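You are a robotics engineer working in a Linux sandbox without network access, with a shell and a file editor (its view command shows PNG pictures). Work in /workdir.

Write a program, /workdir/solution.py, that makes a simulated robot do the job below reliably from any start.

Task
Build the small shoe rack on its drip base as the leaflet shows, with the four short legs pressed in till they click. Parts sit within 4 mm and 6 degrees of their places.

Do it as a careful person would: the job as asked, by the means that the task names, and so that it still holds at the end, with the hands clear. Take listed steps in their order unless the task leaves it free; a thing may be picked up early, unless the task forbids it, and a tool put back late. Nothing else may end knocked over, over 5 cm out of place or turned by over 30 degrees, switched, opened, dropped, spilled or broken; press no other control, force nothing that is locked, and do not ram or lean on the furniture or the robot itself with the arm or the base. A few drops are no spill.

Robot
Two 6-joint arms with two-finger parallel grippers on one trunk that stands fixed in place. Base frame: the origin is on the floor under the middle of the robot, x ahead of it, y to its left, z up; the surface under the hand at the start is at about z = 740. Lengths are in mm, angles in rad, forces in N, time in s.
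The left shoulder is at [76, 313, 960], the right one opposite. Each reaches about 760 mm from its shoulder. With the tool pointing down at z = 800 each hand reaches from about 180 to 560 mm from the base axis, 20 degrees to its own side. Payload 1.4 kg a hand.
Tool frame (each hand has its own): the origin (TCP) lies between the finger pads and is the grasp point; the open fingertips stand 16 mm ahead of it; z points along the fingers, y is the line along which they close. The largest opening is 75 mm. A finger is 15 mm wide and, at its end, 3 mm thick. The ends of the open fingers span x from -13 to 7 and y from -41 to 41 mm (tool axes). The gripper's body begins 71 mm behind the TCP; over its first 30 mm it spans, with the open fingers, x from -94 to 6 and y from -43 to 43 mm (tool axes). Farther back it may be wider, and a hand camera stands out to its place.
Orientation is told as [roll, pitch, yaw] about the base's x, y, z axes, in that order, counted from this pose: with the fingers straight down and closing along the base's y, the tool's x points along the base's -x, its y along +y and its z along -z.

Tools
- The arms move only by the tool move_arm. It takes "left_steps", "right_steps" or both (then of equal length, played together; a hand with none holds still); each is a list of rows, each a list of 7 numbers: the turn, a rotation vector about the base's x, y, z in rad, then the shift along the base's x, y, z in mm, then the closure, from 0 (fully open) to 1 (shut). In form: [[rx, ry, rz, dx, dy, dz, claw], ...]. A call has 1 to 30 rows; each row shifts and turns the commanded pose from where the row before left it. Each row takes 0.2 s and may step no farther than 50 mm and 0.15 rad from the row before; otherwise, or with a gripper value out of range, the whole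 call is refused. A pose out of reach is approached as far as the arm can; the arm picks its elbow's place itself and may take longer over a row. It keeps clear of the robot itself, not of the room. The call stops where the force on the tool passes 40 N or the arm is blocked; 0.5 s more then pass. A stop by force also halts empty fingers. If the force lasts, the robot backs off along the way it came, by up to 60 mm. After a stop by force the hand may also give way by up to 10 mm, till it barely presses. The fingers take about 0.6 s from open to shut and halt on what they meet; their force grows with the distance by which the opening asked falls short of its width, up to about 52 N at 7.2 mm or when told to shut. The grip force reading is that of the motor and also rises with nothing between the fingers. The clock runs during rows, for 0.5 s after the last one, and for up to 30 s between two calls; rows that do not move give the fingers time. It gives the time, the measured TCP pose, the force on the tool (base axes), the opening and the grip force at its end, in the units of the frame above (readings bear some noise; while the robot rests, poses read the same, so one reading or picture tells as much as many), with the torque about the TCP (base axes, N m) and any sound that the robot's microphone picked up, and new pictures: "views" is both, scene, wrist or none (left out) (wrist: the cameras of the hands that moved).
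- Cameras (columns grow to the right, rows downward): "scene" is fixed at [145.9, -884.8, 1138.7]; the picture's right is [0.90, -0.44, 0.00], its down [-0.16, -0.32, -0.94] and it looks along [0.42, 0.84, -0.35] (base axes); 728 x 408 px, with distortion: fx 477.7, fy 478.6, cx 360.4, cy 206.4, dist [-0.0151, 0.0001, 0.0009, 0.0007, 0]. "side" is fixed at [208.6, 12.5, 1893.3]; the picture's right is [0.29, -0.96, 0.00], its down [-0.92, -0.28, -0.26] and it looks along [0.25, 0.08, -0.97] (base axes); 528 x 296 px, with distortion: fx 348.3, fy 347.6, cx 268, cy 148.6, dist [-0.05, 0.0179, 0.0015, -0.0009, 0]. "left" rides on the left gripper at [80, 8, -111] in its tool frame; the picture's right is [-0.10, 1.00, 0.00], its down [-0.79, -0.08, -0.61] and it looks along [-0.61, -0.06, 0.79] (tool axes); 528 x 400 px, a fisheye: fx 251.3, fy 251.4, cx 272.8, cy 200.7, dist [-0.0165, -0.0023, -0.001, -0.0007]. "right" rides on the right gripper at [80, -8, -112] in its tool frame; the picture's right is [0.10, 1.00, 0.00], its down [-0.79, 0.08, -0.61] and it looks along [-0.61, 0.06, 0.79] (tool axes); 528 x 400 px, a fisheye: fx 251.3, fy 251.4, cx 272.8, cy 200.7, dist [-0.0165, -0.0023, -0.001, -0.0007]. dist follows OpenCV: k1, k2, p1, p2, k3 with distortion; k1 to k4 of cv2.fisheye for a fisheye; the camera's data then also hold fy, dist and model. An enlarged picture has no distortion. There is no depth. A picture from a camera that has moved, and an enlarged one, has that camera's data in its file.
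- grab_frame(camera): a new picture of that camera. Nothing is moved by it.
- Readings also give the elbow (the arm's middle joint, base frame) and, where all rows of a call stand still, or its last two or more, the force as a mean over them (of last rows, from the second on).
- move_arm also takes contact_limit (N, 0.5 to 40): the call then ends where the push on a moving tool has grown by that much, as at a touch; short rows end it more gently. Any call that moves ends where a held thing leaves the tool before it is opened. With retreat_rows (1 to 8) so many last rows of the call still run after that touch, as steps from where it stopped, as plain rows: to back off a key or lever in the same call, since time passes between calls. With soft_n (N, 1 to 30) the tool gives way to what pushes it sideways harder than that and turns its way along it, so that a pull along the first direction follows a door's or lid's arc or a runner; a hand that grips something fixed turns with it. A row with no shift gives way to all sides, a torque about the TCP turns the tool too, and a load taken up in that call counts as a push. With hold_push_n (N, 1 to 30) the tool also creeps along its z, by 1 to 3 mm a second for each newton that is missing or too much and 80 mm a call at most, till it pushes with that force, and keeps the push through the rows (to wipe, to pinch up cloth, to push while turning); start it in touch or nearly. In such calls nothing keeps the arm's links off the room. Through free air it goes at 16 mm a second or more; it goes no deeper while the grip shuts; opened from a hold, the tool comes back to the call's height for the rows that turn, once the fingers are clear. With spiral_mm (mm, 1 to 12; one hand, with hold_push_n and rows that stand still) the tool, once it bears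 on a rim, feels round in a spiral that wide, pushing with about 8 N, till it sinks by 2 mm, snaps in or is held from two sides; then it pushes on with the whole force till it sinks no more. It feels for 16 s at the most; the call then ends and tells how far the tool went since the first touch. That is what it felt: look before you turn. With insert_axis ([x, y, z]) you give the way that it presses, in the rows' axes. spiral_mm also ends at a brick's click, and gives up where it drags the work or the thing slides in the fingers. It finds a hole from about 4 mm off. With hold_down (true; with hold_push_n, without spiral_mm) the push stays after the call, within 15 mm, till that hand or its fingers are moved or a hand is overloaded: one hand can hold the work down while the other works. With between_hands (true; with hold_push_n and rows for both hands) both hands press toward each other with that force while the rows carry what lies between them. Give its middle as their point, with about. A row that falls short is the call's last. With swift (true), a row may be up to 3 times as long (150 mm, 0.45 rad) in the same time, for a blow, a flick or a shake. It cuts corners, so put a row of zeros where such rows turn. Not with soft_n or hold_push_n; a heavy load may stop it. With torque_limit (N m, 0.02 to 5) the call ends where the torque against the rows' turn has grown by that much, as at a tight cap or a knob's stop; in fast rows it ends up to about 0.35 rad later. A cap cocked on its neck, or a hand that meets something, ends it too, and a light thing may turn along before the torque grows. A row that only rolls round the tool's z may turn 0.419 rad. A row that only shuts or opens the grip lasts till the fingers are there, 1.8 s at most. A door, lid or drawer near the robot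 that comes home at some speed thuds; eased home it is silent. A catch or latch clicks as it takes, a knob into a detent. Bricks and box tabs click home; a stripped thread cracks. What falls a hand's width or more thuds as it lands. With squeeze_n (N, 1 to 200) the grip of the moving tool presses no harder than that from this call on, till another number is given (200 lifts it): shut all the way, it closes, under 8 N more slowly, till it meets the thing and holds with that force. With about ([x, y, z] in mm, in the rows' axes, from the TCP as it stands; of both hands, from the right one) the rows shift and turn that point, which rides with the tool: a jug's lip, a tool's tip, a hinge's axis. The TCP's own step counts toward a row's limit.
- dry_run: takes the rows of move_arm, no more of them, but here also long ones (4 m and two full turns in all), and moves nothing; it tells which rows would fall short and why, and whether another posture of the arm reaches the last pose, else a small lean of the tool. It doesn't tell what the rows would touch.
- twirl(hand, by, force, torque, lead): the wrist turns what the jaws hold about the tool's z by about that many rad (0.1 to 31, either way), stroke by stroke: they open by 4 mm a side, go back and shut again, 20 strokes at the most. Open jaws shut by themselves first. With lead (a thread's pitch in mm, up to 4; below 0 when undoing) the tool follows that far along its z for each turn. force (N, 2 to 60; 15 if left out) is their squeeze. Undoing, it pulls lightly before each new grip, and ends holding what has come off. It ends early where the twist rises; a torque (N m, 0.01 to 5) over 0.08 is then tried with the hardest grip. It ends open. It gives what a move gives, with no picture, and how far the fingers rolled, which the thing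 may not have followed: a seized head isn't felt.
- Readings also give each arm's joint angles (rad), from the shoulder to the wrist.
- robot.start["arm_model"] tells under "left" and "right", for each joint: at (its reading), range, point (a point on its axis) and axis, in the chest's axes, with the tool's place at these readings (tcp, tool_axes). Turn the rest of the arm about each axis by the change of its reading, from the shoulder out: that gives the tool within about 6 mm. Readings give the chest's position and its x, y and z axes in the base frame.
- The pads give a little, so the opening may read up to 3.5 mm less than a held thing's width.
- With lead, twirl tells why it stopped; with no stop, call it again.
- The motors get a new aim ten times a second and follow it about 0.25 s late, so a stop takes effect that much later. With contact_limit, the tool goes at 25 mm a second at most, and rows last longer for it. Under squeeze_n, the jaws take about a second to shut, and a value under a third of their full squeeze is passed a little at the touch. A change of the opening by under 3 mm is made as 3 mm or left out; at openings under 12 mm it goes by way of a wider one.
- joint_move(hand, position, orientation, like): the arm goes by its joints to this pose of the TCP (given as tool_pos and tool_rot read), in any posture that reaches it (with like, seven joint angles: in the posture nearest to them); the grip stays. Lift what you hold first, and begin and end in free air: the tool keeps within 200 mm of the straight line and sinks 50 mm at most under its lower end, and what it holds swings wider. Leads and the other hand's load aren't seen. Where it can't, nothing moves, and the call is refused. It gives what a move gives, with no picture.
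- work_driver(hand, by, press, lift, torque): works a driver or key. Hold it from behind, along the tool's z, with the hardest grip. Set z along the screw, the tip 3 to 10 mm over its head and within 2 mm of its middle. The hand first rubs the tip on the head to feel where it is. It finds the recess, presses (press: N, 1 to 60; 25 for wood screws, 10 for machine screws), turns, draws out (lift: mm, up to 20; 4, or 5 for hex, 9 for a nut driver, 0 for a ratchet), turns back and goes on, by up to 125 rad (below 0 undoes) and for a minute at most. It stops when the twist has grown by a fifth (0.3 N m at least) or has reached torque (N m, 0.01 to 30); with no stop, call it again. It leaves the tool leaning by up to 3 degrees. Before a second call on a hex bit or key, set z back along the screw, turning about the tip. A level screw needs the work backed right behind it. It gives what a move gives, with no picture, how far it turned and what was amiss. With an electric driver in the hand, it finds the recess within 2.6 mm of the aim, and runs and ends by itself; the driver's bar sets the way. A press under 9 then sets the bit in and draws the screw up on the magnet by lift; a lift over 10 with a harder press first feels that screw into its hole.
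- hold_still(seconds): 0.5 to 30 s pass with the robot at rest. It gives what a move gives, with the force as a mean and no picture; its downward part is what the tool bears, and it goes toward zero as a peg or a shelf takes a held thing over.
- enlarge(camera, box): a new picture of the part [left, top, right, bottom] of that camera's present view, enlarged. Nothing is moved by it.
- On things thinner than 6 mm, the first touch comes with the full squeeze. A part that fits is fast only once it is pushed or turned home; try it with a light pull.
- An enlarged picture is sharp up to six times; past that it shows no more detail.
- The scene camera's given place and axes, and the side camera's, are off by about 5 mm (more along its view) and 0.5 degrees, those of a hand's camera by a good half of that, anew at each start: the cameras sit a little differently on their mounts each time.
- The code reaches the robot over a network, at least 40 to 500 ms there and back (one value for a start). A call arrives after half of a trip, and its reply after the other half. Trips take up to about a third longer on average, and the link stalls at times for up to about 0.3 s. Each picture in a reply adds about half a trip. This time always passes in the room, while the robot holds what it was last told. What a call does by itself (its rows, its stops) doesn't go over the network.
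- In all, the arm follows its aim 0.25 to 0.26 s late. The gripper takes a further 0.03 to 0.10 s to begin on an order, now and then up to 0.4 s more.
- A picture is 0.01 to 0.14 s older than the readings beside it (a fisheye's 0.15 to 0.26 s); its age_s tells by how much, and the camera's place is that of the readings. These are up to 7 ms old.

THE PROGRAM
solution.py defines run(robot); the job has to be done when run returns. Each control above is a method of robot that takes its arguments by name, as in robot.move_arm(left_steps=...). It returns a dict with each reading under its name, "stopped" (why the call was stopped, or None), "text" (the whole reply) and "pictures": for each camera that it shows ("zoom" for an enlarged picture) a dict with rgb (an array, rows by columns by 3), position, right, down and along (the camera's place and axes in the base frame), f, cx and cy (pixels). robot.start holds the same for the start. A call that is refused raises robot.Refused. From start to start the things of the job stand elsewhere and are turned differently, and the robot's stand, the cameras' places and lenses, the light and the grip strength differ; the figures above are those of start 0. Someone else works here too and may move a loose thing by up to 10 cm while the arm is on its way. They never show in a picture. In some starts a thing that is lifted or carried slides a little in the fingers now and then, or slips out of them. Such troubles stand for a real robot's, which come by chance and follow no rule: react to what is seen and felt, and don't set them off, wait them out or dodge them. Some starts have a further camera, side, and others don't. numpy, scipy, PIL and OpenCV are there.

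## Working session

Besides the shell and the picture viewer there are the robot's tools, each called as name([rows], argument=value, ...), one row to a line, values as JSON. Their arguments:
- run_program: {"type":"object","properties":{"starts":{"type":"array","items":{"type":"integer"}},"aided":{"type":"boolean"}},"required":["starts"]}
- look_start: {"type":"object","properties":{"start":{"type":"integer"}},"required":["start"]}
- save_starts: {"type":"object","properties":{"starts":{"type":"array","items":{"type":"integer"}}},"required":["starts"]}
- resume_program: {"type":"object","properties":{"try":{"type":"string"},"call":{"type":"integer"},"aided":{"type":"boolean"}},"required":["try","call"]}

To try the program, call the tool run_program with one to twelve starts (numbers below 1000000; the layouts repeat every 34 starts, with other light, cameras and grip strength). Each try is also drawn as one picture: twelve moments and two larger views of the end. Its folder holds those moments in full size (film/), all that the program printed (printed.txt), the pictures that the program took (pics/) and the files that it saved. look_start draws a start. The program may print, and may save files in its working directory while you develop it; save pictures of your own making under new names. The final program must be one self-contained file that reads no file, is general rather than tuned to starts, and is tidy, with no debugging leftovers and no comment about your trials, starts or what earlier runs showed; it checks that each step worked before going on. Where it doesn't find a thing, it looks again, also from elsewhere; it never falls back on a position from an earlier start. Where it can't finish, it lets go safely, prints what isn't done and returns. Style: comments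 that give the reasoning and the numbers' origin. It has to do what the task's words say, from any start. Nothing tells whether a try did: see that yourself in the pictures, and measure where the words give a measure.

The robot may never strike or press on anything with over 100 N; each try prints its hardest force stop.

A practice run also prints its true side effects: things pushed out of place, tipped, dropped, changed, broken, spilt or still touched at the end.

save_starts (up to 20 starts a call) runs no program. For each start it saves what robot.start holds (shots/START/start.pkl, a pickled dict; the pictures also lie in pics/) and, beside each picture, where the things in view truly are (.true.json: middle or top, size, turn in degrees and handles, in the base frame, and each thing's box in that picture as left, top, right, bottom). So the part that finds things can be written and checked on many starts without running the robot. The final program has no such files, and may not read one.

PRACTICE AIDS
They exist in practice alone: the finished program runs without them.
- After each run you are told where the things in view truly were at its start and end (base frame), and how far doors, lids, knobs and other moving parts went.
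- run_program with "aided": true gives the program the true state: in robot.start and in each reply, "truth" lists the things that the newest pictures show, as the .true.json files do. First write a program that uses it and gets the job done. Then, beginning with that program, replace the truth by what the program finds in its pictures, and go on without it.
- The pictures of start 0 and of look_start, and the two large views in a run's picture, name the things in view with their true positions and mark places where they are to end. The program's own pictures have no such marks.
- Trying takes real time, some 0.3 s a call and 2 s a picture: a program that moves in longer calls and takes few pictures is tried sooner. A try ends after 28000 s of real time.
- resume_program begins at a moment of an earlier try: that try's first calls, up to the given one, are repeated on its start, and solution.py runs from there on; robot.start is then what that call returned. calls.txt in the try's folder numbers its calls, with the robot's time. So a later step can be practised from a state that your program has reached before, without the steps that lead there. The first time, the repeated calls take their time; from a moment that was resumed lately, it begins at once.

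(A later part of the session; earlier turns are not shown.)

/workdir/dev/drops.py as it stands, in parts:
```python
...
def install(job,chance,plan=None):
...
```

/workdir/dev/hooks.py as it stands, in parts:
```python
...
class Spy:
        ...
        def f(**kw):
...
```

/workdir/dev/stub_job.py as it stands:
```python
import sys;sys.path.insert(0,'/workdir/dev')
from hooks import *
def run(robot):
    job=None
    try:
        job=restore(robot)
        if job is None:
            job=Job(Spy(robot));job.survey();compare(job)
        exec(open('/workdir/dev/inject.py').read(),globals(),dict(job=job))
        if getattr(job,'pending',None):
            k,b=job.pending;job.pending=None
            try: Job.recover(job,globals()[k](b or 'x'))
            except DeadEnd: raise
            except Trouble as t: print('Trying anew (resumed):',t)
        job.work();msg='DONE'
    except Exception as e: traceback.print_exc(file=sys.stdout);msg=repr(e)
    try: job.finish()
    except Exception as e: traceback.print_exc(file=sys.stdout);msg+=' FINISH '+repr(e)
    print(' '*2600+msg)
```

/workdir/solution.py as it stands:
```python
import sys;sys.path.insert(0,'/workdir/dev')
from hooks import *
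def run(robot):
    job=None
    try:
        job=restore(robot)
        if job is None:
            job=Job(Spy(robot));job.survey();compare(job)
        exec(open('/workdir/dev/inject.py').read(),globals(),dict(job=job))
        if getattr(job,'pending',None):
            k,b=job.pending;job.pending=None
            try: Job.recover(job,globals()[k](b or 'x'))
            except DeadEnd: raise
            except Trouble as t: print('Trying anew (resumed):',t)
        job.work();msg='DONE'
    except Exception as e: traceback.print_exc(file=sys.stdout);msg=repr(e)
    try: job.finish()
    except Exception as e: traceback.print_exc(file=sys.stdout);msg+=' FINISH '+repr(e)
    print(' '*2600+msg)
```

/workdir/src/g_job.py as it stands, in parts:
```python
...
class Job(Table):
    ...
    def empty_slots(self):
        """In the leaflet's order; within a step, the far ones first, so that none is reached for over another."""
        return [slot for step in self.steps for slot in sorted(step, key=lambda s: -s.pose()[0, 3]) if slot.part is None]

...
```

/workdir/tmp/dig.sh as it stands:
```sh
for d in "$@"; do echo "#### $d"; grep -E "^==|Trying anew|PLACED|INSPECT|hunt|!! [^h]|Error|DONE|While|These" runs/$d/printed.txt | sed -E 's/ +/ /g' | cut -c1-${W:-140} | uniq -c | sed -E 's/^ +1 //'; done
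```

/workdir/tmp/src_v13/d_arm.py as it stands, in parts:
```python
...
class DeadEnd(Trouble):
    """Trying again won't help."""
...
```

```bash
cd /workdir && cat dev/drops.py; sed -n 140,299p src/d_arm.py
```

```text
"""Practice only: lets parts fall on purpose, to exercise the recovery."""
from hooks import *
def install(job,chance,plan=None):
    rng=np.random.default_rng(start_number());D=dict(at=None,n=0,last=None)
    pick=Job.pick
    def mypick(self,arm,part,k):
        new=arm.held is not part;pick(self,arm,part,k)
        if new:
            D['n']+=1
            if part is not D['last'] and (D['n'] in plan if plan else rng.random()<chance.get(part.kind,0)): D.update(at=S['t']+rng.uniform(2,5.5),arm=arm,last=part)
    Job.pick=mypick
    spy=job.robot;raw=Spy.__getattr__(spy,'move_arm')
    def move_arm(**kw):
        (key,rows),=kw.items()
        if D['at'] is not None and D['arm'].held is None: D['at']=None
        if D['at'] is None or not key.startswith(D['arm'].side) or S['t']+0.2*len(rows)<D['at']: return raw(**kw)
        k=int(np.clip((D['at']-S['t'])/0.2,1,min(len(rows),24)));D['at']=None;w=WIDTH[D['arm'].held.kind]+8
        r=raw(**{key:rows[:k]+[[0]*6+[1-w/75.5]]*3+[[0]*6+[1]]*3})
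        print(f"   [{S['calls']}] !! INJECTED DROP of {D['arm'].held.kind} at",r[D['arm'].side+'_tool_pos'],r[D['arm'].side+'_grip_width'],flush=True)
        return {**r,'stopped':'injected'}
    spy.move_arm=move_arm
        self.eye.put(self.hand, self.eye.rel, np.zeros(6))
        self.command, self.bias, self.play = forward(self.q, side), np.zeros(6), np.zeros(6)

    def take_in(self, reply):
        self.reply, self.q = reply, inverse(read_pose(reply, self.side), self.side) - self.lag
        self.width, self.has_looked = reply[self.side + "_grip_width"], False
        self.hand.shape = HandShape(self.width)
        self.reckon()

    def reckon(self):
        self.hand.put(None, self.calibration.true(self.q), 1.5 * self.calibration.doubt(self.q))

    @property
    def pose(self):
        return self.hand.rel

    def balls(self, q, opening=None, loaded=True):
        """The hand, what it holds and the arm's links as balls, for a stack of joint angles."""
        tool = hand_balls(self.width if opening is None else opening)
        if loaded and self.held:
            part = self.held.shape.balls
            tool = np.r_[tool, np.c_[apply(self.grip.rel @ self.held.rel, part[:, :3]), part[:, 3]]]
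        frames, true = arm_frames(q, self.side), self.calibration.true(q)
        return np.concatenate([placed(true, tool), placed(true @ np.linalg.solve(frames[-1], frames[3]), WRIST_BALLS),
                               placed(frames[2], FOREARM_BALLS), placed(frames[1], UPPER_ARM_BALLS)], 1)

    def grips(self, kind):
        """The grips on a part of this kind; for the held part, as it has shifted between the pads."""
        return GRIPS[kind][0] @ inv(self.grip.rel) if self.held else GRIPS[kind][0]

    def name_grip(self):
        """Takes the held part to be in the nearest of the listed grips, and shifted from there. Returns its number."""
        T, grips = self.grip.rel @ self.held.rel, GRIPS[self.held.kind][0]
        k = np.argmin([norm(untwist(T @ grip) / spread(1, 1, 1, 1, 0.5, 1)) for grip in grips])
        self.held.put(self.grip, inv(grips[k]), np.zeros(6))
        self.grip.put(self.hand, T @ grips[k], self.grip.sigma)
        return k

    def dislike(self, q):
        """A cost for postures within about half a rad of those that went wrong, so that a new try differs."""
        return sum(3 * np.exp(-norm(q - bad) ** 2 / 0.3) for bad in self.shunned)

    def aims(self, angles):
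        """The commands for these joint angles. The bias is a shift in the room's axes and a turn in the tool's."""
        return shift(*self.bias[:3]) @ forward(np.array(angles), self.side) @ pose(turn(self.bias[3:]))

    def learn(self, missing):
        """Adds to the bias what the joints are missing, but no more than 12 mm or 2 degrees at a time."""
        now, wanted = forward(np.array([self.q, self.q + missing]), self.side)
        more = np.r_[way(now, wanted)[:3], untwist(inv(now) @ wanted)[3:]]
        self.bias = self.bias + more / max(1, norm(more[:3]) / 12, norm(more[3:]) / (2 * DEG))

    def send(self, commands):
        """Plays these commanded poses, one a row; rows that would be too long are split."""
        rows = []
        for T in commands:
            step = way(self.command, T)
            n = int(max(norm(step[:3]) / 49, norm(step[3:]) / 0.145)) + 1
            rows += [[*(step[3:] / n).tolist(), *(step[:3] / n).tolist(), 1 - self.opening / 75.5]] * n
            self.command = T
        for k in range(0, len(rows), 30):
            self.heed(self.robot.move_arm(**{self.side + "_steps": rows[k:k + 30]}))

    def heed(self, reply):
        """Takes in the reply to a move, and raises what went wrong in it."""
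        self.take_in(reply)
        self.clicked |= "snap" in reply["text"]
        if reply["stopped"]:  # the robot goes on from where it has stopped
            self.command, self.bias, self.play = read_pose(reply, self.side), np.zeros(6), np.zeros(6)
        if self.held and self.width < WIDTH[self.held.kind] - 5:  # the pads give by 3.5 mm at the most
            part, self.held = self.held, None
            part.put(None, part.pose, np.zeros(6))
            raise Dropped(part, "slipped out of the fingers")
        if reply["stopped"]:
            raise Stopped(f"the {self.side} arm was stopped: {reply['stopped']}")

    def lead(self, q, force):
        """The command's lead over q that makes the tool push with this force."""
        return jacobian(arm_frames(q, self.side))[:3].T @ np.array(force, float) / self.STIFFNESS

    def follow(self, path, force=(0, 0, 0), learn=0.6, rest=1):
        """Goes through these joint angles. Each joint's command leads by its friction, in the way that
        it moves; what is still missing at the end goes into the bias, by the share `learn`."""
        angles, before = [], self.q
        for q in path:
            self.play = np.clip(self.play + (q - before) / 0.0015, -1, 1)
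            angles.append(q + self.play * (self.FRICTION + self.SLACK) + self.lead(q, force))
            before = q
        self.lag = self.play * self.SLACK
        self.send(self.aims(angles + angles[-1:] * rest))
        if learn and norm(way(forward(path[-1], self.side), forward(self.q, self.side))[:3]) > 25:
            self.relax()
            raise Trouble(f"the {self.side} arm fell short")
        self.learn(learn * abs(self.play) * (path[-1] - self.q))

    def line(self, T, step=8.0, **how):
        """Moves the tool straight to T, by `step` mm a row."""
        v = way(self.pose, T)
        n = int(max(norm(v[:3]), 200 * norm(v[3:])) / step) + 1
        self.follow(self.calibration.joints(stations(self.pose, T, n)), **how)

    def enter(self, T):
        """Moves straight to T between things, in two halves. Held back by one, it leaves the way it came.
        Friction alone may leave it 10 mm off, but not at a second go."""
        start = self.pose
        for goal in stations(start, T, 2):
            for limit in (8, 10):
                self.line(goal, step=5)
                if norm(way(self.pose, goal)[:3]) < limit:
                    break
            else:
                self.relax()
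                self.line(start, learn=0)
                raise Trouble(f"something is in the {self.side} hand's way")

    def shake(self, T, force=(0, 0, 0), learn=0.75, size=1.0):
        q = self.calibration.joints(T)
        self.play, self.lag = np.zeros(6), np.zeros(6)
        self.send(self.aims(q + self.lead(q, force) + size * self.SHAKE * (self.FRICTION + self.SLACK)))
        self.learn(learn * (q - self.q))

    def miss(self, T, points):
        """How far (level, upright) these points of the tool's axes are from where T would have them."""
        off = apply(T, points) - apply(self.pose, points)
        return norm(off[:, :2]).max(), abs(off[:, 2]).max()

    def settle(self, T, points=((0, 0, 0),), within=0.8, tries=3):
        """Comes to rest at T in free air."""
        for _ in range(tries):
            level, upright = self.miss(T, points)
            if level < within and upright < 3 * within:
                break
            self.shake(T)

    def set_opening(self, opening):
        if opening != self.opening:
            self.opening = opening
            self.send([self.command] * 4)

    def set_empty_fingers(self, opening):
        before = self.opening
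        self.set_opening(opening)
        if self.width > opening + 5:
            self.set_opening(max(before, self.width + 10))
            raise Trouble(f"something is between the {self.side} hand's fingers")

    def relax(self):
        """Takes away any push by commanding the place where the arm is, and forgets what a contact has added
        to the bias. Rows only add to the robot's command; joint_move sets it, whatever it has become."""
        self.bias, self.play = np.clip(self.bias, -self.SAG, self.SAG), np.zeros(6)
        T = self.aims(self.q)
        try:
            reply = self.robot.joint_move(hand=self.side, position=T[:3, 3].tolist(),
                                          orientation=Rotation.from_matrix(T[:3, :3] @ DOWN).as_euler("xyz").tolist(),
                                          like=list(self.reply[self.side + "_joint angles"]))
        except self.robot.Refused:
            self.send(stations(self.command, T, 3))
        else:
            self.command = T
            self.heed(reply)
```

```bash
cd /workdir && echo 047 > dev/from.txt && ls runs/047_start54/ck | head -5
```

```text
0316_744.6.pkl
0326_767.5.pkl
0345_821.2.pkl
0347_831.0.pkl
0349_836.4.pkl
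```

resume_program(try="047_start54", call=326, aided=true)

```text
start 54: the program ran to its end; ended at 1096 s after 141 calls; force stops 0; side effects: none; picture: runs/050_start54/film.png
truly, at the start (base frame, mm): drip base middle [595.0, -110.0, 754.0], turned -85.0 degrees; long post middle [622.0, 382.0, 811.0], turned -64.0 degrees; long post middle [643.0, 340.0, 811.0], turned -64.0 degrees; long post middle [664.0, 299.0, 811.0], turned -64.0 degrees; long post middle [684.0, 257.0, 811.0], turned -64.0 degrees; side bar middle [368.0, 11.0, 762.0], turned 2.0 degrees; side bar middle [388.0, -219.0, 762.0], turned 178.0 degrees; shelf rod middle [556.0, -363.0, 763.0], turned -14.0 degrees; shelf rod middle [546.0, -400.0, 763.0], turned -14.0 degrees; shelf rod middle [537.0, -437.0, 763.0], turned -14.0 degrees; side bar middle [426.0, 45.0, 762.0], turned 168.0 degrees; side bar middle [437.0, -185.0, 762.0], turned 6.0 degrees; shelf rod middle [528.0, -474.0, 763.0], turned -14.0 degrees; shelf rod middle [519.0, -510.0, 763.0], turned -14.0 degrees; shelf rod middle [510.0, -547.0, 763.0], turned -14.0 degrees; hoop handle middle [541.0, 264.0, 784.0], turned 26.0 degrees
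truly, at the end (base frame, mm): drip base middle [595.0, -110.0, 754.0], turned -85.0 degrees; long post middle [511.0, 400.0, 805.0], turned -129.0 degrees; long post middle [678.0, -258.0, 877.0], turned 110.0 degrees; long post middle [663.0, 298.0, 811.0], turned -64.0 degrees; long post middle [683.0, 256.0, 811.0], turned -64.0 degrees; side bar middle [368.0, 11.0, 762.0], turned 2.0 degrees; side bar middle [388.0, -219.0, 762.0], turned 178.0 degrees; shelf rod middle [595.0, -109.0, 817.0], turned 95.0 degrees; shelf rod middle [635.0, -107.0, 817.0], turned 95.0 degrees; shelf rod middle [537.0, -436.0, 763.0], turned -14.0 degrees; side bar middle [608.0, -264.0, 810.0], turned 95.0 degrees; side bar middle [581.0, 45.0, 810.0], turned -85.0 degrees; shelf rod middle [528.0, -473.0, 763.0], turned -14.0 degrees; shelf rod middle [555.0, -114.0, 817.0], turned 95.0 degrees; shelf rod middle [510.0, -547.0, 763.0], turned -14.0 degrees; hoop handle middle [540.0, 263.0, 784.0], turned 26.0 degrees
                                                                                                                                                                                                                                                                                                                                                                                                                                                                                                                                                                                                                                                                                                                                                                                                                                                                                                                                                                                                                                                                                                                                                                                                                                                                                                                                                                                                                             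                                                                                                                                                                                                                                                                                                                                                                                                                                                                                                                                                                                                                                                                                                                                                                                                                                                                                                                                                                                                                                                                                                                                                      DeadEnd('LIMIT')
```

```bash
cd /workdir && head -3 runs/050_start54/printed.txt | cut -c1-200; W=170 bash tmp/dig.sh 050_start54 | tail -40
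```

```text
RESTORE /workdir/runs/047_start54/ck/0326_767.5.pkl 772.8
CHECKPOINT call 326 t 767.5 pics 76 cpu 0
== restage rod cost 2.4 right [-0. -2.  2.] z[ 0.    0.64 -0.77] -> [ 542. -400.] 76
#### 050_start54
== restage rod cost 2.4 right [-0. -2. 2.] z[ 0. 0.64 -0.77] -> [ 542. -400.] 76
== restage post cost 12.5 right [-14. 0. 21.] z[0.94 0. 0.34] -> [407. 125.] 0
Trying anew: the post isn't where it was.
 hunt post at [323.7 18.1 754.2] z[-0.0 -1.0 -0.1] y[-1.0 0.0 -0.0] hit 13/31 agreed 0 lead 5 cpu 12
 hunt post at [678.3 -371.3 743.6] z[-1.0 0.2 -0.0] y[0.2 1.0 0.0] hit 17/27 agreed 0 lead 10 cpu 15
 hunt post at [676.7 -371.3 746.3] z[-1.0 0.3 0.0] y[0.3 1.0 0.0] hit 133/171 agreed 1 lead 89 cpu 19
 hunt post at [677.6 -371.6 745.3] z[-1.0 0.2 0.0] y[0.2 1.0 0.0] hit 211/285 agreed 2 lead 137 cpu 24
== restage post cost 0.1 left [ 0. 0. 94.] z[ 0.5 0. -0.87] -> [507. 400.] 15
== rod cost 0.9 right [-0. -1. 3.] z[ 0. 0.5 -0.87] 
 * PLACED rod 0.62 [-0.1 0.8 -0.2] [-0.3 0.8 -0.2]
== post cost 4.8 left [ 0. 0. 110.] z[ 0.64 0. -0.77] HANDOVER [420. 0. 900.] z[ 0.84 -0.48 -0.26] [ 0. 0. 94.] z[ 0.77 0. -0.64]
== post cost 0.4 right [ 0. 0. 94.] z[ 0.77 0. -0.64] 
 * PLACED post 0.89 [-0.3 -0.2 -0.4]
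 job.work();msg='DONE'
```

```bash
cd /workdir && grep -n "agreed 2" -A60 runs/050_start54/printed.txt | cut -c1-200 | grep -v "find " | head -80
```

```text
107:   hunt post at [677.6 -371.6 745.3] z[-1.0 0.2 0.0] y[0.2 1.0 0.0] hit 211/285 agreed 2 lead 137 cpu 24
108-CHECKPOINT call 362 t 849.3 pics 88 cpu 24
109-    [363] open r 26 -> 25.9 [0.1 -0.4 0.2 -0.0 -0.0 0.1]
110-    [364] open r 26 -> 25.9 [0.0 0.0 0.0 0.0 0.0 0.0]
111-    [364] go r [564.0 -342.8 782.6] err [-0.8 -0.6 2.8 -0.3 0.3 0.0] q [-0.08  0.94  1.23  0.64 -0.08 -0.24] t 862.2
113-  [365] look50 x1 r[0.2 -0.1 0.2 -0.0 -0.1 -0.0] base:0.64[0.2 0.1 0.0 0.0 0.0 -0.0] post:0.73[-0.2 -0.4 -0.1 0.1 -0.1 0.0] 0.7s
114-    [366] line r [564.0 -343.3 782.2] err [-1.3 0.4 -1.1 -0.1 0.1 0.0] F [-1.  0. -0.] 
115-    [367] line r [567.3 -343.9 770.4] err [0.5 0.3 1.5 0.0 -0.1 -0.1] F [-3. -0.  0.] 
116-    [368] line r [571.9 -345.0 759.7] err [-0.3 -0.3 0.6 0.1 0.1 -0.1] F [-3.  0.  1.] 
117-    [369] line r [573.9 -345.4 754.0] err [0.4 -0.2 2.9 -0.0 -0.0 -0.1] F [-4.  1.  2.] 
118-    [370] open r 0 -> 10.5 [0.8 -0.2 -0.1 0.1 -0.1 0.2]
119-    [371] line r [575.0 -345.8 790.8] err [-0.5 0.4 -6.2 0.0 0.5 0.1] F [-0.  0. -1.] 
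120-    [372] go r [420.0 0.0 900.0] err [0.4 -2.3 -0.6 -0.0 0.3 0.0] q [ 0.68  0.31  2.44 -0.92  0.08  0.2 ] t 879.1
121-    [372] open l 26 -> 25.4 [0.0 0.0 0.0 0.0 0.0 0.0]
122-    [373] open l 26 -> 25.4 [0.0 0.0 0.0 0.0 0.0 0.0]
123-    [373] go l [431.2 67.9 983.7] err [1.0 1.6 -0.4 -0.0 -0.3 -0.3] q [-0.36  0.3   1.6   0.68 -0.39  0.63] t 883.5
125-  [374] look51 x1 l[-0.2 0.1 0.6 0.2 -0.1 0.2] hand:-1.00[0.7 -0.3 -0.1 -0.1 0.1 -0.2] base:0.74[0.1 0.0 0.0 0.0 0.0 -0.1] held 0.83[2.1 0.0 -3.8 0.0 0.1 0.0] 0.8s
126-    [375] line l [431.2 67.7 982.9] err [0.2 0.8 -0.3 0.1 0.5 0.2] F [0. 1. 0.] 
127-    [376] line l [437.7 55.9 964.9] err [-0.5 0.4 0.2 0.1 -0.2 -0.1] F [0. 0. 0.] 
128-    [377] line l [444.0 43.4 947.2] err [0.2 -0.5 -1.0 -0.0 -0.0 -0.0] F [ 0. -0.  0.] 
129-    [378] open l 0 -> 10.5 [-0.0 0.1 -0.5 0.0 0.1 0.1]
130-    [379] open r 26 -> 25.4 [-0.7 2.1 3.2 0.4 -0.5 0.4]
131-    [380] line r [389.4 -31.9 913.5] err [0.4 1.2 4.1 0.4 -0.4 0.3] F [ 2.  2. -1.] 
132-CHECKPOINT call 381 t 898.9 pics 90 cpu 29
133-== restage post cost 0.1 left [ 0.  0. 94.] z[ 0.5   0.   -0.87] -> [507. 400.] 15
134-    [382] go l [507.9 400.1 868.1] err [-1.9 -0.3 0.1 0.1 0.5 -0.0] q [0.2  0.47 1.72 0.4  0.07 0.05] t 907.0
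136-  [383] look52 x1 l[0.1 0.1 1.2 -0.2 0.2 -0.0] base:0.65[0.1 -0.0 0.0 0.0 0.0 -0.0] held 0.81[0.6 -0.1 -1.5 0.0 0.3 -0.0] 0.5s
137-    [384] line l [508.6 400.4 840.5] err [-0.4 -0.2 -0.0 -0.1 0.4 -0.1] F [ 0. -0.  1.] 
138-    [385] line l [508.6 400.4 829.5] err [-0.3 -0.2 2.5 -0.1 -0.1 -0.0] F [-0.  0.  3.] 
139-    [386] relax l [0.5 -1.0 0.8 0.0 0.0 -0.1] bias [1.0 0.2 1.4 0.3 -0.6 -0.1] F [-1. -1.  0.]
140-    [387] open l 26 -> 25.4 [0.0 0.0 0.1 0.0 -0.1 -0.0]
141-    [388] line l [508.8 399.3 896.9] err [0.5 1.0 -0.9 -0.0 -0.5 0.1] F [ 0.  0. -1.] 
143-  [389] look53 x1 l[-0.3 0.1 -0.7 0.0 0.1 0.0] post:0.79[0.5 0.1 0.0 0.0 0.0 -0.0] base:0.70[0.1 0.0 0.0 0.0 0.0 -0.0] 0.6s
144-CHECKPOINT call 389 t 916.9 pics 92 cpu 32
145-== rod cost 0.9 right [-0. -1.  3.] z[ 0.    0.5  -0.87] 
146-    [391] open r 24 -> 25.4 [0.4 -0.3 2.3 -0.1 -0.3 -0.1]
147-    [392] open r 24 -> 25.4 [0.0 0.0 0.0 0.0 0.0 0.0]
148-    [392] go r [528.1 -397.1 793.3] err [-0.5 0.0 0.8 0.1 0.5 0.0] q [-0.19  0.69  1.69  0.24 -0.05 -0.11] t 926.0
150-  [393] look54 x1 r[0.1 0.7 0.1 0.0 -0.1 -0.0] rod:0.77[-0.2 0.3 0.0 0.0 0.0 -0.0] base:0.82[-0.3 0.2 0.0 0.0 0.0 0.0] 0.6s
151-    [394] line r [527.8 -397.2 793.3] err [0.8 0.4 0.5 0.1 -0.1 0.0] F [2. 0. 0.] 
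152-    [395] line r [535.9 -398.9 779.7] err [-0.7 -0.1 -0.3 0.1 0.2 -0.1] F [-2.  1.  0.] 
153-    [396] line r [543.3 -401.0 765.6] err [0.5 0.1 -0.1 -0.1 -0.0 -0.0] F [-2.  1.  1.] 
154-    [397] open r 0 -> 8.9 [0.2 -0.5 0.2 -0.1 0.0 0.0]
155-    [398] line r [544.0 -401.4 791.7] err [-2.0 0.6 -5.0 0.1 0.5 -0.1] F [-0.  0. -1.] 
156-    [399] go r [549.7 -110.3 852.9] err [0.2 -1.6 -0.5 0.3 0.8 0.3] q [ 0.33  0.55  1.99 -0.27  0.37  1.27] t 941.0
157-    [400] shake r [549.7 -110.3 852.9] err [-0.6 -0.9 -3.5 0.0 0.6 0.0] F [-0. -1. -0.] ()
158-    [401] open l 0 -> 0.0 [-0.4 0.3 3.3 0.2 -0.5 0.1]
159-    [402] open l 0 -> 0.0 [0.0 0.0 0.0 0.0 0.0 0.0]
160-    [402] go l [508.7 105.3 868.1] err [-0.8 0.7 0.1 0.3 0.1 -0.2] q [-0.39  0.5   1.73  0.29  0.13  0.85] t 949.7
163-  [405] look55 x3 r[-0.1 -0.0 0.4 -0.1 -0.0 -0.1] l[0.3 0.5 0.5 0.1 0.0 -0.1] bar:0.75[0.0 0.0 -0.1 0.3 -0.4 0.2] bar:-1.00[0.1 0.2 0.0 -0.0 -0.1 -0.1] base:0.67[-0.2 0.0 0.0 0.0 0.0 -0.0] held 0.
164-    * rod [ 0.7 -3.9 38.8] [ 0.7 -4.4 22.1] -> [ 1.5 -3.9 39. ] [-1.  -4.4 21.8]
165-    [406] line r [549.2 -110.2 847.3] err [0.9 -0.7 3.3 0.0 -0.2 0.0] F [ 0. -1.  0.] 
166-    [407] shake r [549.2 -110.2 847.3] err [-2.2 -0.5 -4.8 -0.0 0.6 -0.1] F [-1. -1. -2.] ()
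167-    [408] shake r [549.2 -110.2 847.3] err [-0.0 -0.6 -0.7 -0.1 0.1 -0.2] F [-1. -1. -1.] ()
```

```bash
cd /workdir && cat > dev/inject.py <<'E'
import drops
def limit(job,n):
    left=len(job.empty_slots());f=Job.next_step
    def g(self):
        if len(self.empty_slots())<=left-n: raise DeadEnd('LIMIT')
        return f(self)
    Job.next_step=g
#limit(job,1)
#drops.install(job,dict(leg=.1,bar=.15,rod=.15,post=.15,handle=.3))
E
cp -r src tmp/src_v14; cp dev/stub_job.py solution.py; df -h /workdir | tail -1; du -sh runs
```

```text
/dev/vda        252G   21G   62G  25% /
19G	runs
```

run_program(starts=[55,56,57,58,60,61,62,63,64,66,67,68], aided=true)

```text
start 55: the program ran to its end; ended at 1799 s after 714 calls; force stops 0; side effects: none; picture: runs/051_start55/film.png
truly, at the start (base frame, mm): drip base middle [598.0, -31.0, 754.0], turned 87.0 degrees; long post middle [633.0, 374.0, 811.0], turned -108.0 degrees; long post middle [619.0, 330.0, 811.0], turned -108.0 degrees; long post middle [604.0, 285.0, 811.0], turned -108.0 degrees; long post middle [590.0, 241.0, 811.0], turned -108.0 degrees; side bar middle [321.0, 217.0, 762.0], turned -3.0 degrees; side bar middle [465.0, -33.0, 762.0], turned 180.0 degrees; shelf rod middle [485.0, -344.0, 763.0], turned 16.0 degrees; shelf rod middle [495.0, -381.0, 763.0], turned 16.0 degrees; shelf rod middle [506.0, -417.0, 763.0], turned 16.0 degrees; side bar middle [348.0, -65.0, 762.0], turned 173.0 degrees; side bar middle [420.0, -195.0, 762.0], turned -2.0 degrees; shelf rod middle [517.0, -453.0, 763.0], turned 16.0 degrees; shelf rod middle [527.0, -490.0, 763.0], turned 16.0 degrees; shelf rod middle [538.0, -526.0, 763.0], turned 16.0 degrees; hoop handle middle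 [493.0, 347.0, 784.0], turned -18.0 degrees
truly, at the end (base frame, mm): drip base middle [598.0, -31.0, 754.0], turned 87.0 degrees; long post middle [521.0, -182.0, 877.0], turned 177.0 degrees; long post middle [537.0, 128.0, 877.0], turned -138.0 degrees; long post middle [660.0, -189.0, 877.0], turned 178.0 degrees; long post middle [677.0, 120.0, 877.0], turned -123.0 degrees; side bar middle [607.0, 124.0, 944.0], turned -93.0 degrees; side bar middle [607.0, 124.0, 810.0], turned -93.0 degrees; shelf rod middle [638.0, -32.0, 817.0], turned 87.0 degrees; shelf rod middle [598.0, -30.0, 817.0], turned 87.0 degrees; shelf rod middle [598.0, -29.0, 951.0], turned 87.0 degrees; side bar middle [591.0, -186.0, 810.0], turned 87.0 degrees; side bar middle [590.0, -186.0, 944.0], turned 87.0 degrees; shelf rod middle [559.0, -29.0, 951.0], turned 87.0 degrees; shelf rod middle [559.0, -29.0, 817.0], turned 87.0 degrees; shelf rod middle [638.0, -34.0, 951.0], turned 87.0 degrees; hoop handle middle [607.0, 124.0, 984.0], turned -93.0 degrees
                                                                                                                                                                                                                                                                                                                                                                                                                                                                                                                                                                                                                                                                                                                                                                                                                                                                                                                                                                                                                                                                                                                                                                                                                                                                                                                                                                                     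                                                                                                                                                                                                                                                                                                                                                                                                                                                                                                                                                                                                                                                                                                                                                                                                                                                                                                                                                                                                                                                                                                                                                                                                          DONE

start 56: the program ran to its end; ended at 2225 s after 869 calls; force stops 1, the hardest at 46 N; side effects: none; picture: runs/051_start56/film.png
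truly, at the start (base frame, mm): drip base middle [585.0, -55.0, 754.0], turned -105.0 degrees; long post middle [658.0, 411.0, 811.0], turned -74.0 degrees; long post middle [671.0, 366.0, 811.0], turned -74.0 degrees; long post middle [684.0, 321.0, 811.0], turned -74.0 degrees; long post middle [697.0, 277.0, 811.0], turned -74.0 degrees; side bar middle [356.0, 255.0, 762.0], turned -166.0 degrees; side bar middle [338.0, -129.0, 762.0], turned -11.0 degrees; shelf rod middle [520.0, -339.0, 763.0], turned 13.0 degrees; shelf rod middle [529.0, -376.0, 763.0], turned 13.0 degrees; shelf rod middle [537.0, -413.0, 763.0], turned 13.0 degrees; side bar middle [356.0, 52.0, 762.0], turned -178.0 degrees; side bar middle [407.0, -94.0, 762.0], turned -4.0 degrees; shelf rod middle [546.0, -450.0, 763.0], turned 13.0 degrees; shelf rod middle [555.0, -487.0, 763.0], turned 13.0 degrees; shelf rod middle [563.0, -524.0, 763.0], turned 13.0 degrees; hoop handle middle [558.0, 309.0, 784.0], turned 16.0 degrees
truly, at the end (base frame, mm): drip base middle [586.0, -56.0, 754.0], turned -105.0 degrees; long post middle [694.0, 76.0, 877.0], turned -105.0 degrees; long post middle [613.0, -224.0, 877.0], turned 152.0 degrees; long post middle [559.0, 112.0, 877.0], turned -90.0 degrees; long post middle [478.0, -187.0, 877.0], turned -120.0 degrees; side bar middle [546.0, -205.0, 810.0], turned 75.0 degrees; side bar middle [626.0, 94.0, 944.0], turned -105.0 degrees; shelf rod middle [624.0, -66.0, 817.0], turned 75.0 degrees; shelf rod middle [586.0, -57.0, 817.0], turned 75.0 degrees; shelf rod middle [586.0, -55.0, 951.0], turned 75.0 degrees; side bar middle [627.0, 94.0, 810.0], turned -105.0 degrees; side bar middle [546.0, -205.0, 944.0], turned 75.0 degrees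; shelf rod middle [547.0, -45.0, 951.0], turned 75.0 degrees; shelf rod middle [547.0, -46.0, 817.0], turned 75.0 degrees; shelf rod middle [625.0, -65.0, 951.0], turned 75.0 degrees; hoop handle middle [626.0, 94.0, 984.0], turned 75.0 degrees
                                                                                                                                                                                                                                                                                                                                                                                                                                                                                                                                                                                                                                                                                                                                                                                                                                                                                                                                                                                                                                                                                                                                                                                                                                                                                                                                                                                                                                                                                                                                                                                                                                                                                                                                                                                                                                                                                                                                                                                                                                                                                                                                                                                                                                          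                                                                                                                                                                                                                                                                                                                                                     DONE

start 57: the program ran to its end; ended at 1903 s after 799 calls; force stops 0; side effects: none; picture: runs/051_start57/film.png
truly, at the start (base frame, mm): drip base middle [644.0, -70.0, 754.0], turned 89.0 degrees; long post middle [716.0, 373.0, 811.0], turned -104.0 degrees; long post middle [705.0, 328.0, 811.0], turned -104.0 degrees; long post middle [693.0, 283.0, 811.0], turned -104.0 degrees; long post middle [682.0, 238.0, 811.0], turned -104.0 degrees; side bar middle [414.0, 161.0, 762.0], turned -91.0 degrees; side bar middle [397.0, -141.0, 762.0], turned 169.0 degrees; shelf rod middle [494.0, -297.0, 763.0], turned -7.0 degrees; shelf rod middle [489.0, -334.0, 763.0], turned -7.0 degrees; shelf rod middle [484.0, -372.0, 763.0], turned -7.0 degrees; side bar middle [408.0, 51.0, 762.0], turned -164.0 degrees; side bar middle [496.0, -53.0, 762.0], turned 1.0 degrees; shelf rod middle [479.0, -410.0, 763.0], turned -7.0 degrees; shelf rod middle [475.0, -447.0, 763.0], turned -7.0 degrees; shelf rod middle [470.0, -485.0, 763.0], turned -7.0 degrees; hoop handle middle [578.0, 336.0, 784.0], turned -14.0 degrees
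truly, at the end (base frame, mm): drip base middle [645.0, -70.0, 754.0], turned 89.0 degrees; long post middle [573.0, -225.0, 877.0], turned -106.0 degrees; long post middle [577.0, 86.0, 877.0], turned -121.0 degrees; long post middle [713.0, -226.0, 877.0], turned 165.0 degrees; long post middle [717.0, 84.0, 877.0], turned -122.0 degrees; side bar middle [647.0, 85.0, 944.0], turned -91.0 degrees; side bar middle [643.0, -225.0, 810.0], turned 89.0 degrees; shelf rod middle [645.0, -69.0, 817.0], turned 89.0 degrees; shelf rod middle [685.0, -71.0, 817.0], turned 89.0 degrees; shelf rod middle [645.0, -70.0, 951.0], turned 89.0 degrees; side bar middle [647.0, 85.0, 810.0], turned -91.0 degrees; side bar middle [643.0, -225.0, 944.0], turned 90.0 degrees; shelf rod middle [605.0, -71.0, 951.0], turned 89.0 degrees; shelf rod middle [605.0, -69.0, 817.0], turned 89.0 degrees; shelf rod middle [685.0, -69.0, 951.0], turned 89.0 degrees; hoop handle middle [647.0, 85.0, 984.0], turned -91.0 degrees
                                                                                                                                                                                                                                                                                                                                                                                                                                                                                                                                                                                                                                                                                                                                                                                                                                                                                                                                                                                                                                                                                                                                                                                                                                                                                                                                                                                                                                      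                                                                                                                                                                                                                                                                                                                                                                                                                                                                                                                                                                                                                                                                                                                                                                                                                                                                                                                                                                                                                                                                                                                                                         DONE

start 58: the program ran to its end; ended at 1751 s after 735 calls; force stops 0; side effects: none; picture: runs/051_start58/film.png
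truly, at the start (base frame, mm): drip base middle [510.0, -61.0, 754.0], turned -88.0 degrees; long post middle [588.0, 334.0, 811.0], turned -91.0 degrees; long post middle [587.0, 288.0, 811.0], turned -91.0 degrees; long post middle [586.0, 241.0, 811.0], turned -91.0 degrees; long post middle [585.0, 194.0, 811.0], turned -91.0 degrees; side bar middle [308.0, 231.0, 762.0], turned 16.0 degrees; side bar middle [276.0, -220.0, 762.0], turned -169.0 degrees; shelf rod middle [456.0, -378.0, 763.0], turned 8.0 degrees; shelf rod middle [461.0, -415.0, 763.0], turned 8.0 degrees; shelf rod middle [466.0, -453.0, 763.0], turned 8.0 degrees; side bar middle [319.0, 19.0, 762.0], turned -41.0 degrees; side bar middle [354.0, -185.0, 762.0], turned -18.0 degrees; shelf rod middle [472.0, -491.0, 763.0], turned 8.0 degrees; shelf rod middle [477.0, -528.0, 763.0], turned 8.0 degrees; shelf rod middle [482.0, -566.0, 763.0], turned 8.0 degrees; hoop handle middle [461.0, 267.0, 784.0], turned -1.0 degrees
truly, at the end (base frame, mm): drip base middle [510.0, -61.0, 754.0], turned -88.0 degrees; long post middle [435.0, 92.0, 877.0], turned -118.0 degrees; long post middle [575.0, 96.0, 877.0], turned -103.0 degrees; long post middle [445.0, -218.0, 877.0], turned -148.0 degrees; long post middle [585.0, -214.0, 877.0], turned -88.0 degrees; side bar middle [515.0, -216.0, 944.0], turned 92.0 degrees; side bar middle [515.0, -216.0, 810.0], turned 92.0 degrees; shelf rod middle [550.0, -61.0, 817.0], turned 92.0 degrees; shelf rod middle [510.0, -60.0, 817.0], turned 92.0 degrees; shelf rod middle [510.0, -63.0, 951.0], turned 92.0 degrees; side bar middle [505.0, 94.0, 944.0], turned -88.0 degrees; side bar middle [505.0, 94.0, 810.0], turned -88.0 degrees; shelf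 rod middle [470.0, -64.0, 951.0], turned 92.0 degrees; shelf rod middle [470.0, -62.0, 817.0], turned 92.0 degrees; shelf rod middle [550.0, -61.0, 951.0], turned 92.0 degrees; hoop handle middle [515.0, -216.0, 984.0], turned -88.0 degrees
                                                                                                                                                                                                                                                                                                                                                                                                                                                                                                                                                                                                                                                                                                                                                                                                                                                                                                                                                                                                                                                                                                                                                                                                                                                                                                                                                                                                                                                                                                                                                                                                                                                                                                                                                                                                                                                                                                                                                                                                                                                                                                                                                                                                                                              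                                                                                                                                                                                                                                                                                                                                                 DONE

start 60: the program ran to its end; ended at 1494 s after 632 calls; force stops 0; side effects: none; picture: runs/051_start60/film.png
truly, at the start (base frame, mm): drip base middle [533.0, 91.0, 754.0], turned -92.0 degrees; long post middle [550.0, 469.0, 811.0], turned -100.0 degrees; long post middle [542.0, 423.0, 811.0], turned -100.0 degrees; long post middle [533.0, 377.0, 811.0], turned -100.0 degrees; long post middle [525.0, 331.0, 811.0], turned -100.0 degrees; side bar middle [344.0, 161.0, 762.0], turned -4.0 degrees; side bar middle [316.0, -38.0, 762.0], turned -16.0 degrees; shelf rod middle [465.0, -184.0, 763.0], turned 7.0 degrees; shelf rod middle [469.0, -222.0, 763.0], turned 7.0 degrees; shelf rod middle [474.0, -260.0, 763.0], turned 7.0 degrees; side bar middle [398.0, 155.0, 762.0], turned 180.0 degrees; side bar middle [400.0, -51.0, 762.0], turned 2.0 degrees; shelf rod middle [478.0, -297.0, 763.0], turned 7.0 degrees; shelf rod middle [483.0, -335.0, 763.0], turned 7.0 degrees; shelf rod middle [488.0, -373.0, 763.0], turned 7.0 degrees; hoop handle middle [414.0, 422.0, 784.0], turned -10.0 degrees
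truly, at the end (base frame, mm): drip base middle [534.0, 91.0, 754.0], turned -92.0 degrees; long post middle [459.0, -62.0, 877.0], turned -153.0 degrees; long post middle [469.0, 248.0, 877.0], turned -122.0 degrees; long post middle [599.0, -67.0, 877.0], turned -137.0 degrees; long post middle [609.0, 244.0, 877.0], turned -107.0 degrees; side bar middle [539.0, 246.0, 810.0], turned -92.0 degrees; side bar middle [539.0, 246.0, 944.0], turned -92.0 degrees; shelf rod middle [534.0, 90.0, 817.0], turned 88.0 degrees; shelf rod middle [573.0, 90.0, 817.0], turned 88.0 degrees; shelf rod middle [534.0, 89.0, 951.0], turned 88.0 degrees; side bar middle [529.0, -64.0, 810.0], turned 88.0 degrees; side bar middle [529.0, -65.0, 944.0], turned 88.0 degrees; shelf rod middle [494.0, 91.0, 951.0], turned 88.0 degrees; shelf rod middle [494.0, 92.0, 817.0], turned 88.0 degrees; shelf rod middle [574.0, 90.0, 951.0], turned 88.0 degrees; hoop handle middle [539.0, 246.0, 984.0], turned -92.0 degrees
                                                                                                                                                                                                                                                                                                                                                                                                                                                                                                                                                                                                                                                                                                                                                                                                                                                                                                                                                                                                                                                                                                                                                                                                                                                                                                                                                                                                                                          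                                                                                                                                                                                                                                                                                                                                                                                                                                                                                                                                                                                                                                                                                                                                                                                                                                                                                                                                                                                                                                                                                                                                                     DONE

start 61: the program ran to its end; ended at 1831 s after 684 calls; force stops 0; side effects: none; picture: runs/051_start61/film.png
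truly, at the start (base frame, mm): drip base middle [531.0, -33.0, 754.0], turned -89.0 degrees; long post middle [462.0, 407.0, 811.0], turned -77.0 degrees; long post middle [472.0, 362.0, 811.0], turned -77.0 degrees; long post middle [483.0, 316.0, 811.0], turned -77.0 degrees; long post middle [493.0, 271.0, 811.0], turned -77.0 degrees; side bar middle [291.0, -2.0, 762.0], turned 7.0 degrees; side bar middle [255.0, -334.0, 762.0], turned -3.0 degrees; shelf rod middle [464.0, -339.0, 763.0], turned 13.0 degrees; shelf rod middle [473.0, -376.0, 763.0], turned 13.0 degrees; shelf rod middle [482.0, -413.0, 763.0], turned 13.0 degrees; side bar middle [366.0, 62.0, 762.0], turned -166.0 degrees; side bar middle [347.0, -193.0, 762.0], turned -15.0 degrees; shelf rod middle [490.0, -450.0, 763.0], turned 13.0 degrees; shelf rod middle [499.0, -487.0, 763.0], turned 13.0 degrees; shelf rod middle [508.0, -524.0, 763.0], turned 13.0 degrees; hoop handle middle [356.0, 312.0, 784.0], turned 13.0 degrees
truly, at the end (base frame, mm): drip base middle [532.0, -33.0, 754.0], turned -89.0 degrees; long post middle [465.0, -190.0, 877.0], turned -134.0 degrees; long post middle [458.0, 120.0, 877.0], turned -118.0 degrees; long post middle [598.0, 124.0, 877.0], turned -88.0 degrees; long post middle [605.0, -186.0, 877.0], turned -119.0 degrees; side bar middle [528.0, 122.0, 810.0], turned -89.0 degrees; side bar middle [535.0, -188.0, 944.0], turned 91.0 degrees; shelf rod middle [571.0, -34.0, 817.0], turned 91.0 degrees; shelf rod middle [532.0, -34.0, 817.0], turned 91.0 degrees; shelf rod middle [532.0, -32.0, 951.0], turned 91.0 degrees; side bar middle [536.0, -188.0, 810.0], turned 91.0 degrees; side bar middle [528.0, 122.0, 944.0], turned -88.0 degrees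; shelf rod middle [492.0, -33.0, 951.0], turned 91.0 degrees; shelf rod middle [492.0, -34.0, 817.0], turned 91.0 degrees; shelf rod middle [572.0, -32.0, 951.0], turned 91.0 degrees; hoop handle middle [535.0, -188.0, 984.0], turned -89.0 degrees
                                                                                                                                                                                                                                                                                                                                                                                                                                                                                                                                                                                                                                                                                                                                                                                                                                                                                                                                                                                                                                                                                                                                                                                                                                                                                                                                                                                                                                                                                                                                                                                                                                                                                                                                                                                                                                                                                                                                                                                                                                                                                                                                                                                                                                       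                                                                                                                                                                                                                                                                                                                                                        DONE

start 62: the program ran to its end; ended at 1477 s after 652 calls; force stops 0; side effects: none; picture: runs/051_start62/film.png
truly, at the start (base frame, mm): drip base middle [551.0, 80.0, 754.0], turned -91.0 degrees; long post middle [624.0, 485.0, 811.0], turned -91.0 degrees; long post middle [623.0, 438.0, 811.0], turned -91.0 degrees; long post middle [623.0, 392.0, 811.0], turned -91.0 degrees; long post middle [622.0, 345.0, 811.0], turned -91.0 degrees; side bar middle [333.0, 240.0, 762.0], turned 171.0 degrees; side bar middle [352.0, -93.0, 762.0], turned 173.0 degrees; shelf rod middle [538.0, -209.0, 763.0], turned 23.0 degrees; shelf rod middle [552.0, -244.0, 763.0], turned 23.0 degrees; shelf rod middle [567.0, -279.0, 763.0], turned 23.0 degrees; side bar middle [419.0, 133.0, 762.0], turned -176.0 degrees; side bar middle [296.0, -97.0, 762.0], turned -179.0 degrees; shelf rod middle [582.0, -314.0, 763.0], turned 23.0 degrees; shelf rod middle [597.0, -349.0, 763.0], turned 23.0 degrees; shelf rod middle [611.0, -384.0, 763.0], turned 23.0 degrees; hoop handle middle [498.0, 417.0, 784.0], turned -1.0 degrees
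truly, at the end (base frame, mm): drip base middle [551.0, 80.0, 754.0], turned -91.0 degrees; long post middle [478.0, -74.0, 877.0], turned -152.0 degrees; long post middle [485.0, 237.0, 877.0], turned -107.0 degrees; long post middle [618.0, -77.0, 877.0], turned -136.0 degrees; long post middle [625.0, 234.0, 877.0], turned -91.0 degrees; side bar middle [548.0, -76.0, 944.0], turned 89.0 degrees; side bar middle [548.0, -75.0, 810.0], turned 89.0 degrees; shelf rod middle [592.0, 78.0, 817.0], turned 89.0 degrees; shelf rod middle [551.0, 80.0, 817.0], turned 89.0 degrees; shelf rod middle [551.0, 82.0, 951.0], turned 89.0 degrees; side bar middle [555.0, 235.0, 810.0], turned -91.0 degrees; side bar middle [555.0, 236.0, 944.0], turned -91.0 degrees; shelf rod middle [511.0, 80.0, 951.0], turned 89.0 degrees; shelf rod middle [507.0, 83.0, 823.0], turned 91.0 degrees; shelf rod middle [591.0, 80.0, 951.0], turned 89.0 degrees; hoop handle middle [548.0, -76.0, 984.0], turned -91.0 degrees
                                                                                                                                                                                                                                                                                                                                                                                                                                                                                                                                                                                                                                                                                                                                                                                                                                                                                                                                                                                                                                                                                                                                                                                                                                                                                                                                                                                                                                           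                                                                                                                                                                                                                                                                                                                                                                                                                                                                                                                                                                                                                                                                                                                                                                                                                                                                                                                                                                                                                                                                                                                                                    DONE

start 63: the program ran to its end; ended at 1675 s after 633 calls; force stops 0; side effects: none; picture: runs/051_start63/film.png
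truly, at the start (base frame, mm): drip base middle [437.0, 9.0, 754.0], turned -90.0 degrees; long post middle [500.0, 473.0, 811.0], turned -73.0 degrees; long post middle [513.0, 428.0, 811.0], turned -73.0 degrees; long post middle [526.0, 383.0, 811.0], turned -73.0 degrees; long post middle [540.0, 338.0, 811.0], turned -73.0 degrees; side bar middle [248.0, 242.0, 762.0], turned 6.0 degrees; side bar middle [238.0, -99.0, 762.0], turned 176.0 degrees; shelf rod middle [456.0, -209.0, 763.0], turned -1.0 degrees; shelf rod middle [455.0, -247.0, 763.0], turned -1.0 degrees; shelf rod middle [455.0, -285.0, 763.0], turned -1.0 degrees; side bar middle [305.0, 108.0, 762.0], turned -177.0 degrees; side bar middle [296.0, -100.0, 762.0], turned 10.0 degrees; shelf rod middle [454.0, -323.0, 763.0], turned -1.0 degrees; shelf rod middle [454.0, -361.0, 763.0], turned -1.0 degrees; shelf rod middle [453.0, -399.0, 763.0], turned -1.0 degrees; hoop handle middle [400.0, 370.0, 784.0], turned 17.0 degrees
truly, at the end (base frame, mm): drip base middle [438.0, 9.0, 754.0], turned -90.0 degrees; long post middle [367.0, -146.0, 877.0], turned -151.0 degrees; long post middle [508.0, 164.0, 877.0], turned -105.0 degrees; long post middle [368.0, 165.0, 877.0], turned -120.0 degrees; long post middle [507.0, -146.0, 877.0], turned -120.0 degrees; side bar middle [438.0, 165.0, 944.0], turned -90.0 degrees; side bar middle [437.0, -147.0, 944.0], turned 90.0 degrees; shelf rod middle [438.0, 8.0, 817.0], turned 90.0 degrees; shelf rod middle [477.0, 9.0, 817.0], turned 90.0 degrees; shelf rod middle [438.0, 10.0, 951.0], turned 90.0 degrees; side bar middle [438.0, 164.0, 810.0], turned -90.0 degrees; side bar middle [437.0, -146.0, 810.0], turned 90.0 degrees; shelf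 rod middle [398.0, 10.0, 951.0], turned 90.0 degrees; shelf rod middle [397.0, 10.0, 817.0], turned 90.0 degrees; shelf rod middle [477.0, 9.0, 951.0], turned 90.0 degrees; hoop handle middle [437.0, -147.0, 984.0], turned 90.0 degrees
                                                                                                                                                                                                                                                                                                                                                                                                                                                                                                                                                                                                                                                                                                                                                                                                                                                                                                                                                                                                                                                                                                                                                                                                                                                                                                                                                                                                                                                                                                                                                                                                                                                                                                                                                                                                                                                                                                                                                                                                                                                                                                                                                                                                                                                   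                                                                                                                                                                                                                                                                                                                                            DONE

start 64: the program ran to its end; ended at 1677 s after 735 calls; force stops 0; side effects: none; picture: runs/051_start64/film.png
truly, at the start (base frame, mm): drip base middle [622.0, 137.0, 754.0], turned 90.0 degrees; long post middle [567.0, 530.0, 811.0], turned -95.0 degrees; long post middle [563.0, 483.0, 811.0], turned -95.0 degrees; long post middle [559.0, 437.0, 811.0], turned -95.0 degrees; long post middle [556.0, 390.0, 811.0], turned -95.0 degrees; side bar middle [336.0, 211.0, 762.0], turned -178.0 degrees; side bar middle [344.0, 8.0, 762.0], turned 180.0 degrees; shelf rod middle [555.0, -164.0, 763.0], turned -2.0 degrees; shelf rod middle [554.0, -202.0, 763.0], turned -2.0 degrees; shelf rod middle [552.0, -240.0, 763.0], turned -2.0 degrees; side bar middle [425.0, 169.0, 762.0], turned 156.0 degrees; side bar middle [436.0, -21.0, 762.0], turned -8.0 degrees; shelf rod middle [551.0, -278.0, 763.0], turned -2.0 degrees; shelf rod middle [550.0, -316.0, 763.0], turned -2.0 degrees; shelf rod middle [549.0, -354.0, 763.0], turned -2.0 degrees; hoop handle middle [437.0, 470.0, 784.0], turned -5.0 degrees
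truly, at the end (base frame, mm): drip base middle [622.0, 136.0, 754.0], turned 90.0 degrees; long post middle [551.0, -18.0, 877.0], turned -150.0 degrees; long post middle [553.0, 292.0, 877.0], turned -120.0 degrees; long post middle [691.0, -19.0, 877.0], turned -165.0 degrees; long post middle [693.0, 291.0, 877.0], turned -106.0 degrees; side bar middle [623.0, 292.0, 944.0], turned -90.0 degrees; side bar middle [621.0, -19.0, 810.0], turned 90.0 degrees; shelf rod middle [662.0, 136.0, 951.0], turned 90.0 degrees; shelf rod middle [583.0, 135.0, 817.0], turned 90.0 degrees; shelf rod middle [582.0, 135.0, 951.0], turned 90.0 degrees; side bar middle [623.0, 291.0, 810.0], turned -90.0 degrees; side bar middle [621.0, -19.0, 944.0], turned 90.0 degrees; shelf rod middle [622.0, 135.0, 951.0], turned 90.0 degrees; shelf rod middle [662.0, 135.0, 817.0], turned 90.0 degrees; shelf rod middle [622.0, 135.0, 817.0], turned 90.0 degrees; hoop handle middle [623.0, 293.0, 984.0], turned -90.0 degrees
                                                                                                                                                                                                                                                                                                                                                                                                                                                                                                                                                                                                                                                                                                                                                                                                                                                                                                                                                                                                                                                                                                                                                                                                                                                                                                                                                                                                                                    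                                                                                                                                                                                                                                                                                                                                                                                                                                                                                                                                                                                                                                                                                                                                                                                                                                                                                                                                                                                                                                                                                                                                                           DONE

start 66: the program ran to its end; ended at 2065 s after 779 calls; force stops 0; side effects: none; picture: runs/051_start66/film.png
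truly, at the start (base frame, mm): drip base middle [579.0, -122.0, 754.0], turned 165.0 degrees; long post middle [626.0, 345.0, 811.0], turned -96.0 degrees; long post middle [621.0, 298.0, 811.0], turned -96.0 degrees; long post middle [616.0, 252.0, 811.0], turned -96.0 degrees; long post middle [612.0, 205.0, 811.0], turned -96.0 degrees; side bar middle [314.0, 116.0, 762.0], turned 40.0 degrees; side bar middle [260.0, -181.0, 762.0], turned -178.0 degrees; shelf rod middle [544.0, -329.0, 763.0], turned -8.0 degrees; shelf rod middle [538.0, -366.0, 763.0], turned -8.0 degrees; shelf rod middle [533.0, -404.0, 763.0], turned -8.0 degrees; side bar middle [546.0, 91.0, 762.0], turned -109.0 degrees; side bar middle [320.0, -94.0, 762.0], turned 7.0 degrees; shelf rod middle [527.0, -441.0, 763.0], turned -8.0 degrees; shelf rod middle [522.0, -479.0, 763.0], turned -8.0 degrees; shelf rod middle [516.0, -517.0, 763.0], turned -8.0 degrees; hoop handle middle [494.0, 287.0, 784.0], turned -6.0 degrees
truly, at the end (base frame, mm): drip base middle [551.0, -72.0, 754.0], turned 137.0 degrees; long post middle [390.0, -16.0, 877.0], turned -149.0 degrees; long post middle [486.0, 86.0, 877.0], turned -118.0 degrees; long post middle [615.0, -229.0, 877.0], turned 121.0 degrees; long post middle [711.0, -127.0, 877.0], turned -118.0 degrees; side bar middle [664.0, -178.0, 944.0], turned 137.0 degrees; side bar middle [663.0, -178.0, 810.0], turned 137.0 degrees; shelf rod middle [550.0, -71.0, 817.0], turned -44.0 degrees; shelf rod middle [577.0, -42.0, 817.0], turned -44.0 degrees; shelf rod middle [552.0, -73.0, 951.0], turned -44.0 degrees; side bar middle [438.0, 35.0, 944.0], turned -43.0 degrees; side bar middle [438.0, 35.0, 810.0], turned -43.0 degrees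; shelf rod middle [522.0, -99.0, 951.0], turned -43.0 degrees; shelf rod middle [524.0, -101.0, 817.0], turned -44.0 degrees; shelf rod middle [579.0, -44.0, 951.0], turned -43.0 degrees; hoop handle middle [664.0, -178.0, 984.0], turned -44.0 degrees
                                                                                                                                                                                                                                                                                                                                                                                                                                                                                                                                                                                                                                                                                                                                                                                                                                                                                                                                                                                                                                                                                                                                                                                                                                                                                                                                                                                                                                                                                                                                                                                                                                                                                                                                                                                                                                                                                                                                                                                                                                                                                                                                                                                                                                   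                                                                                                                                                                                                                                                                                                                                                            DONE

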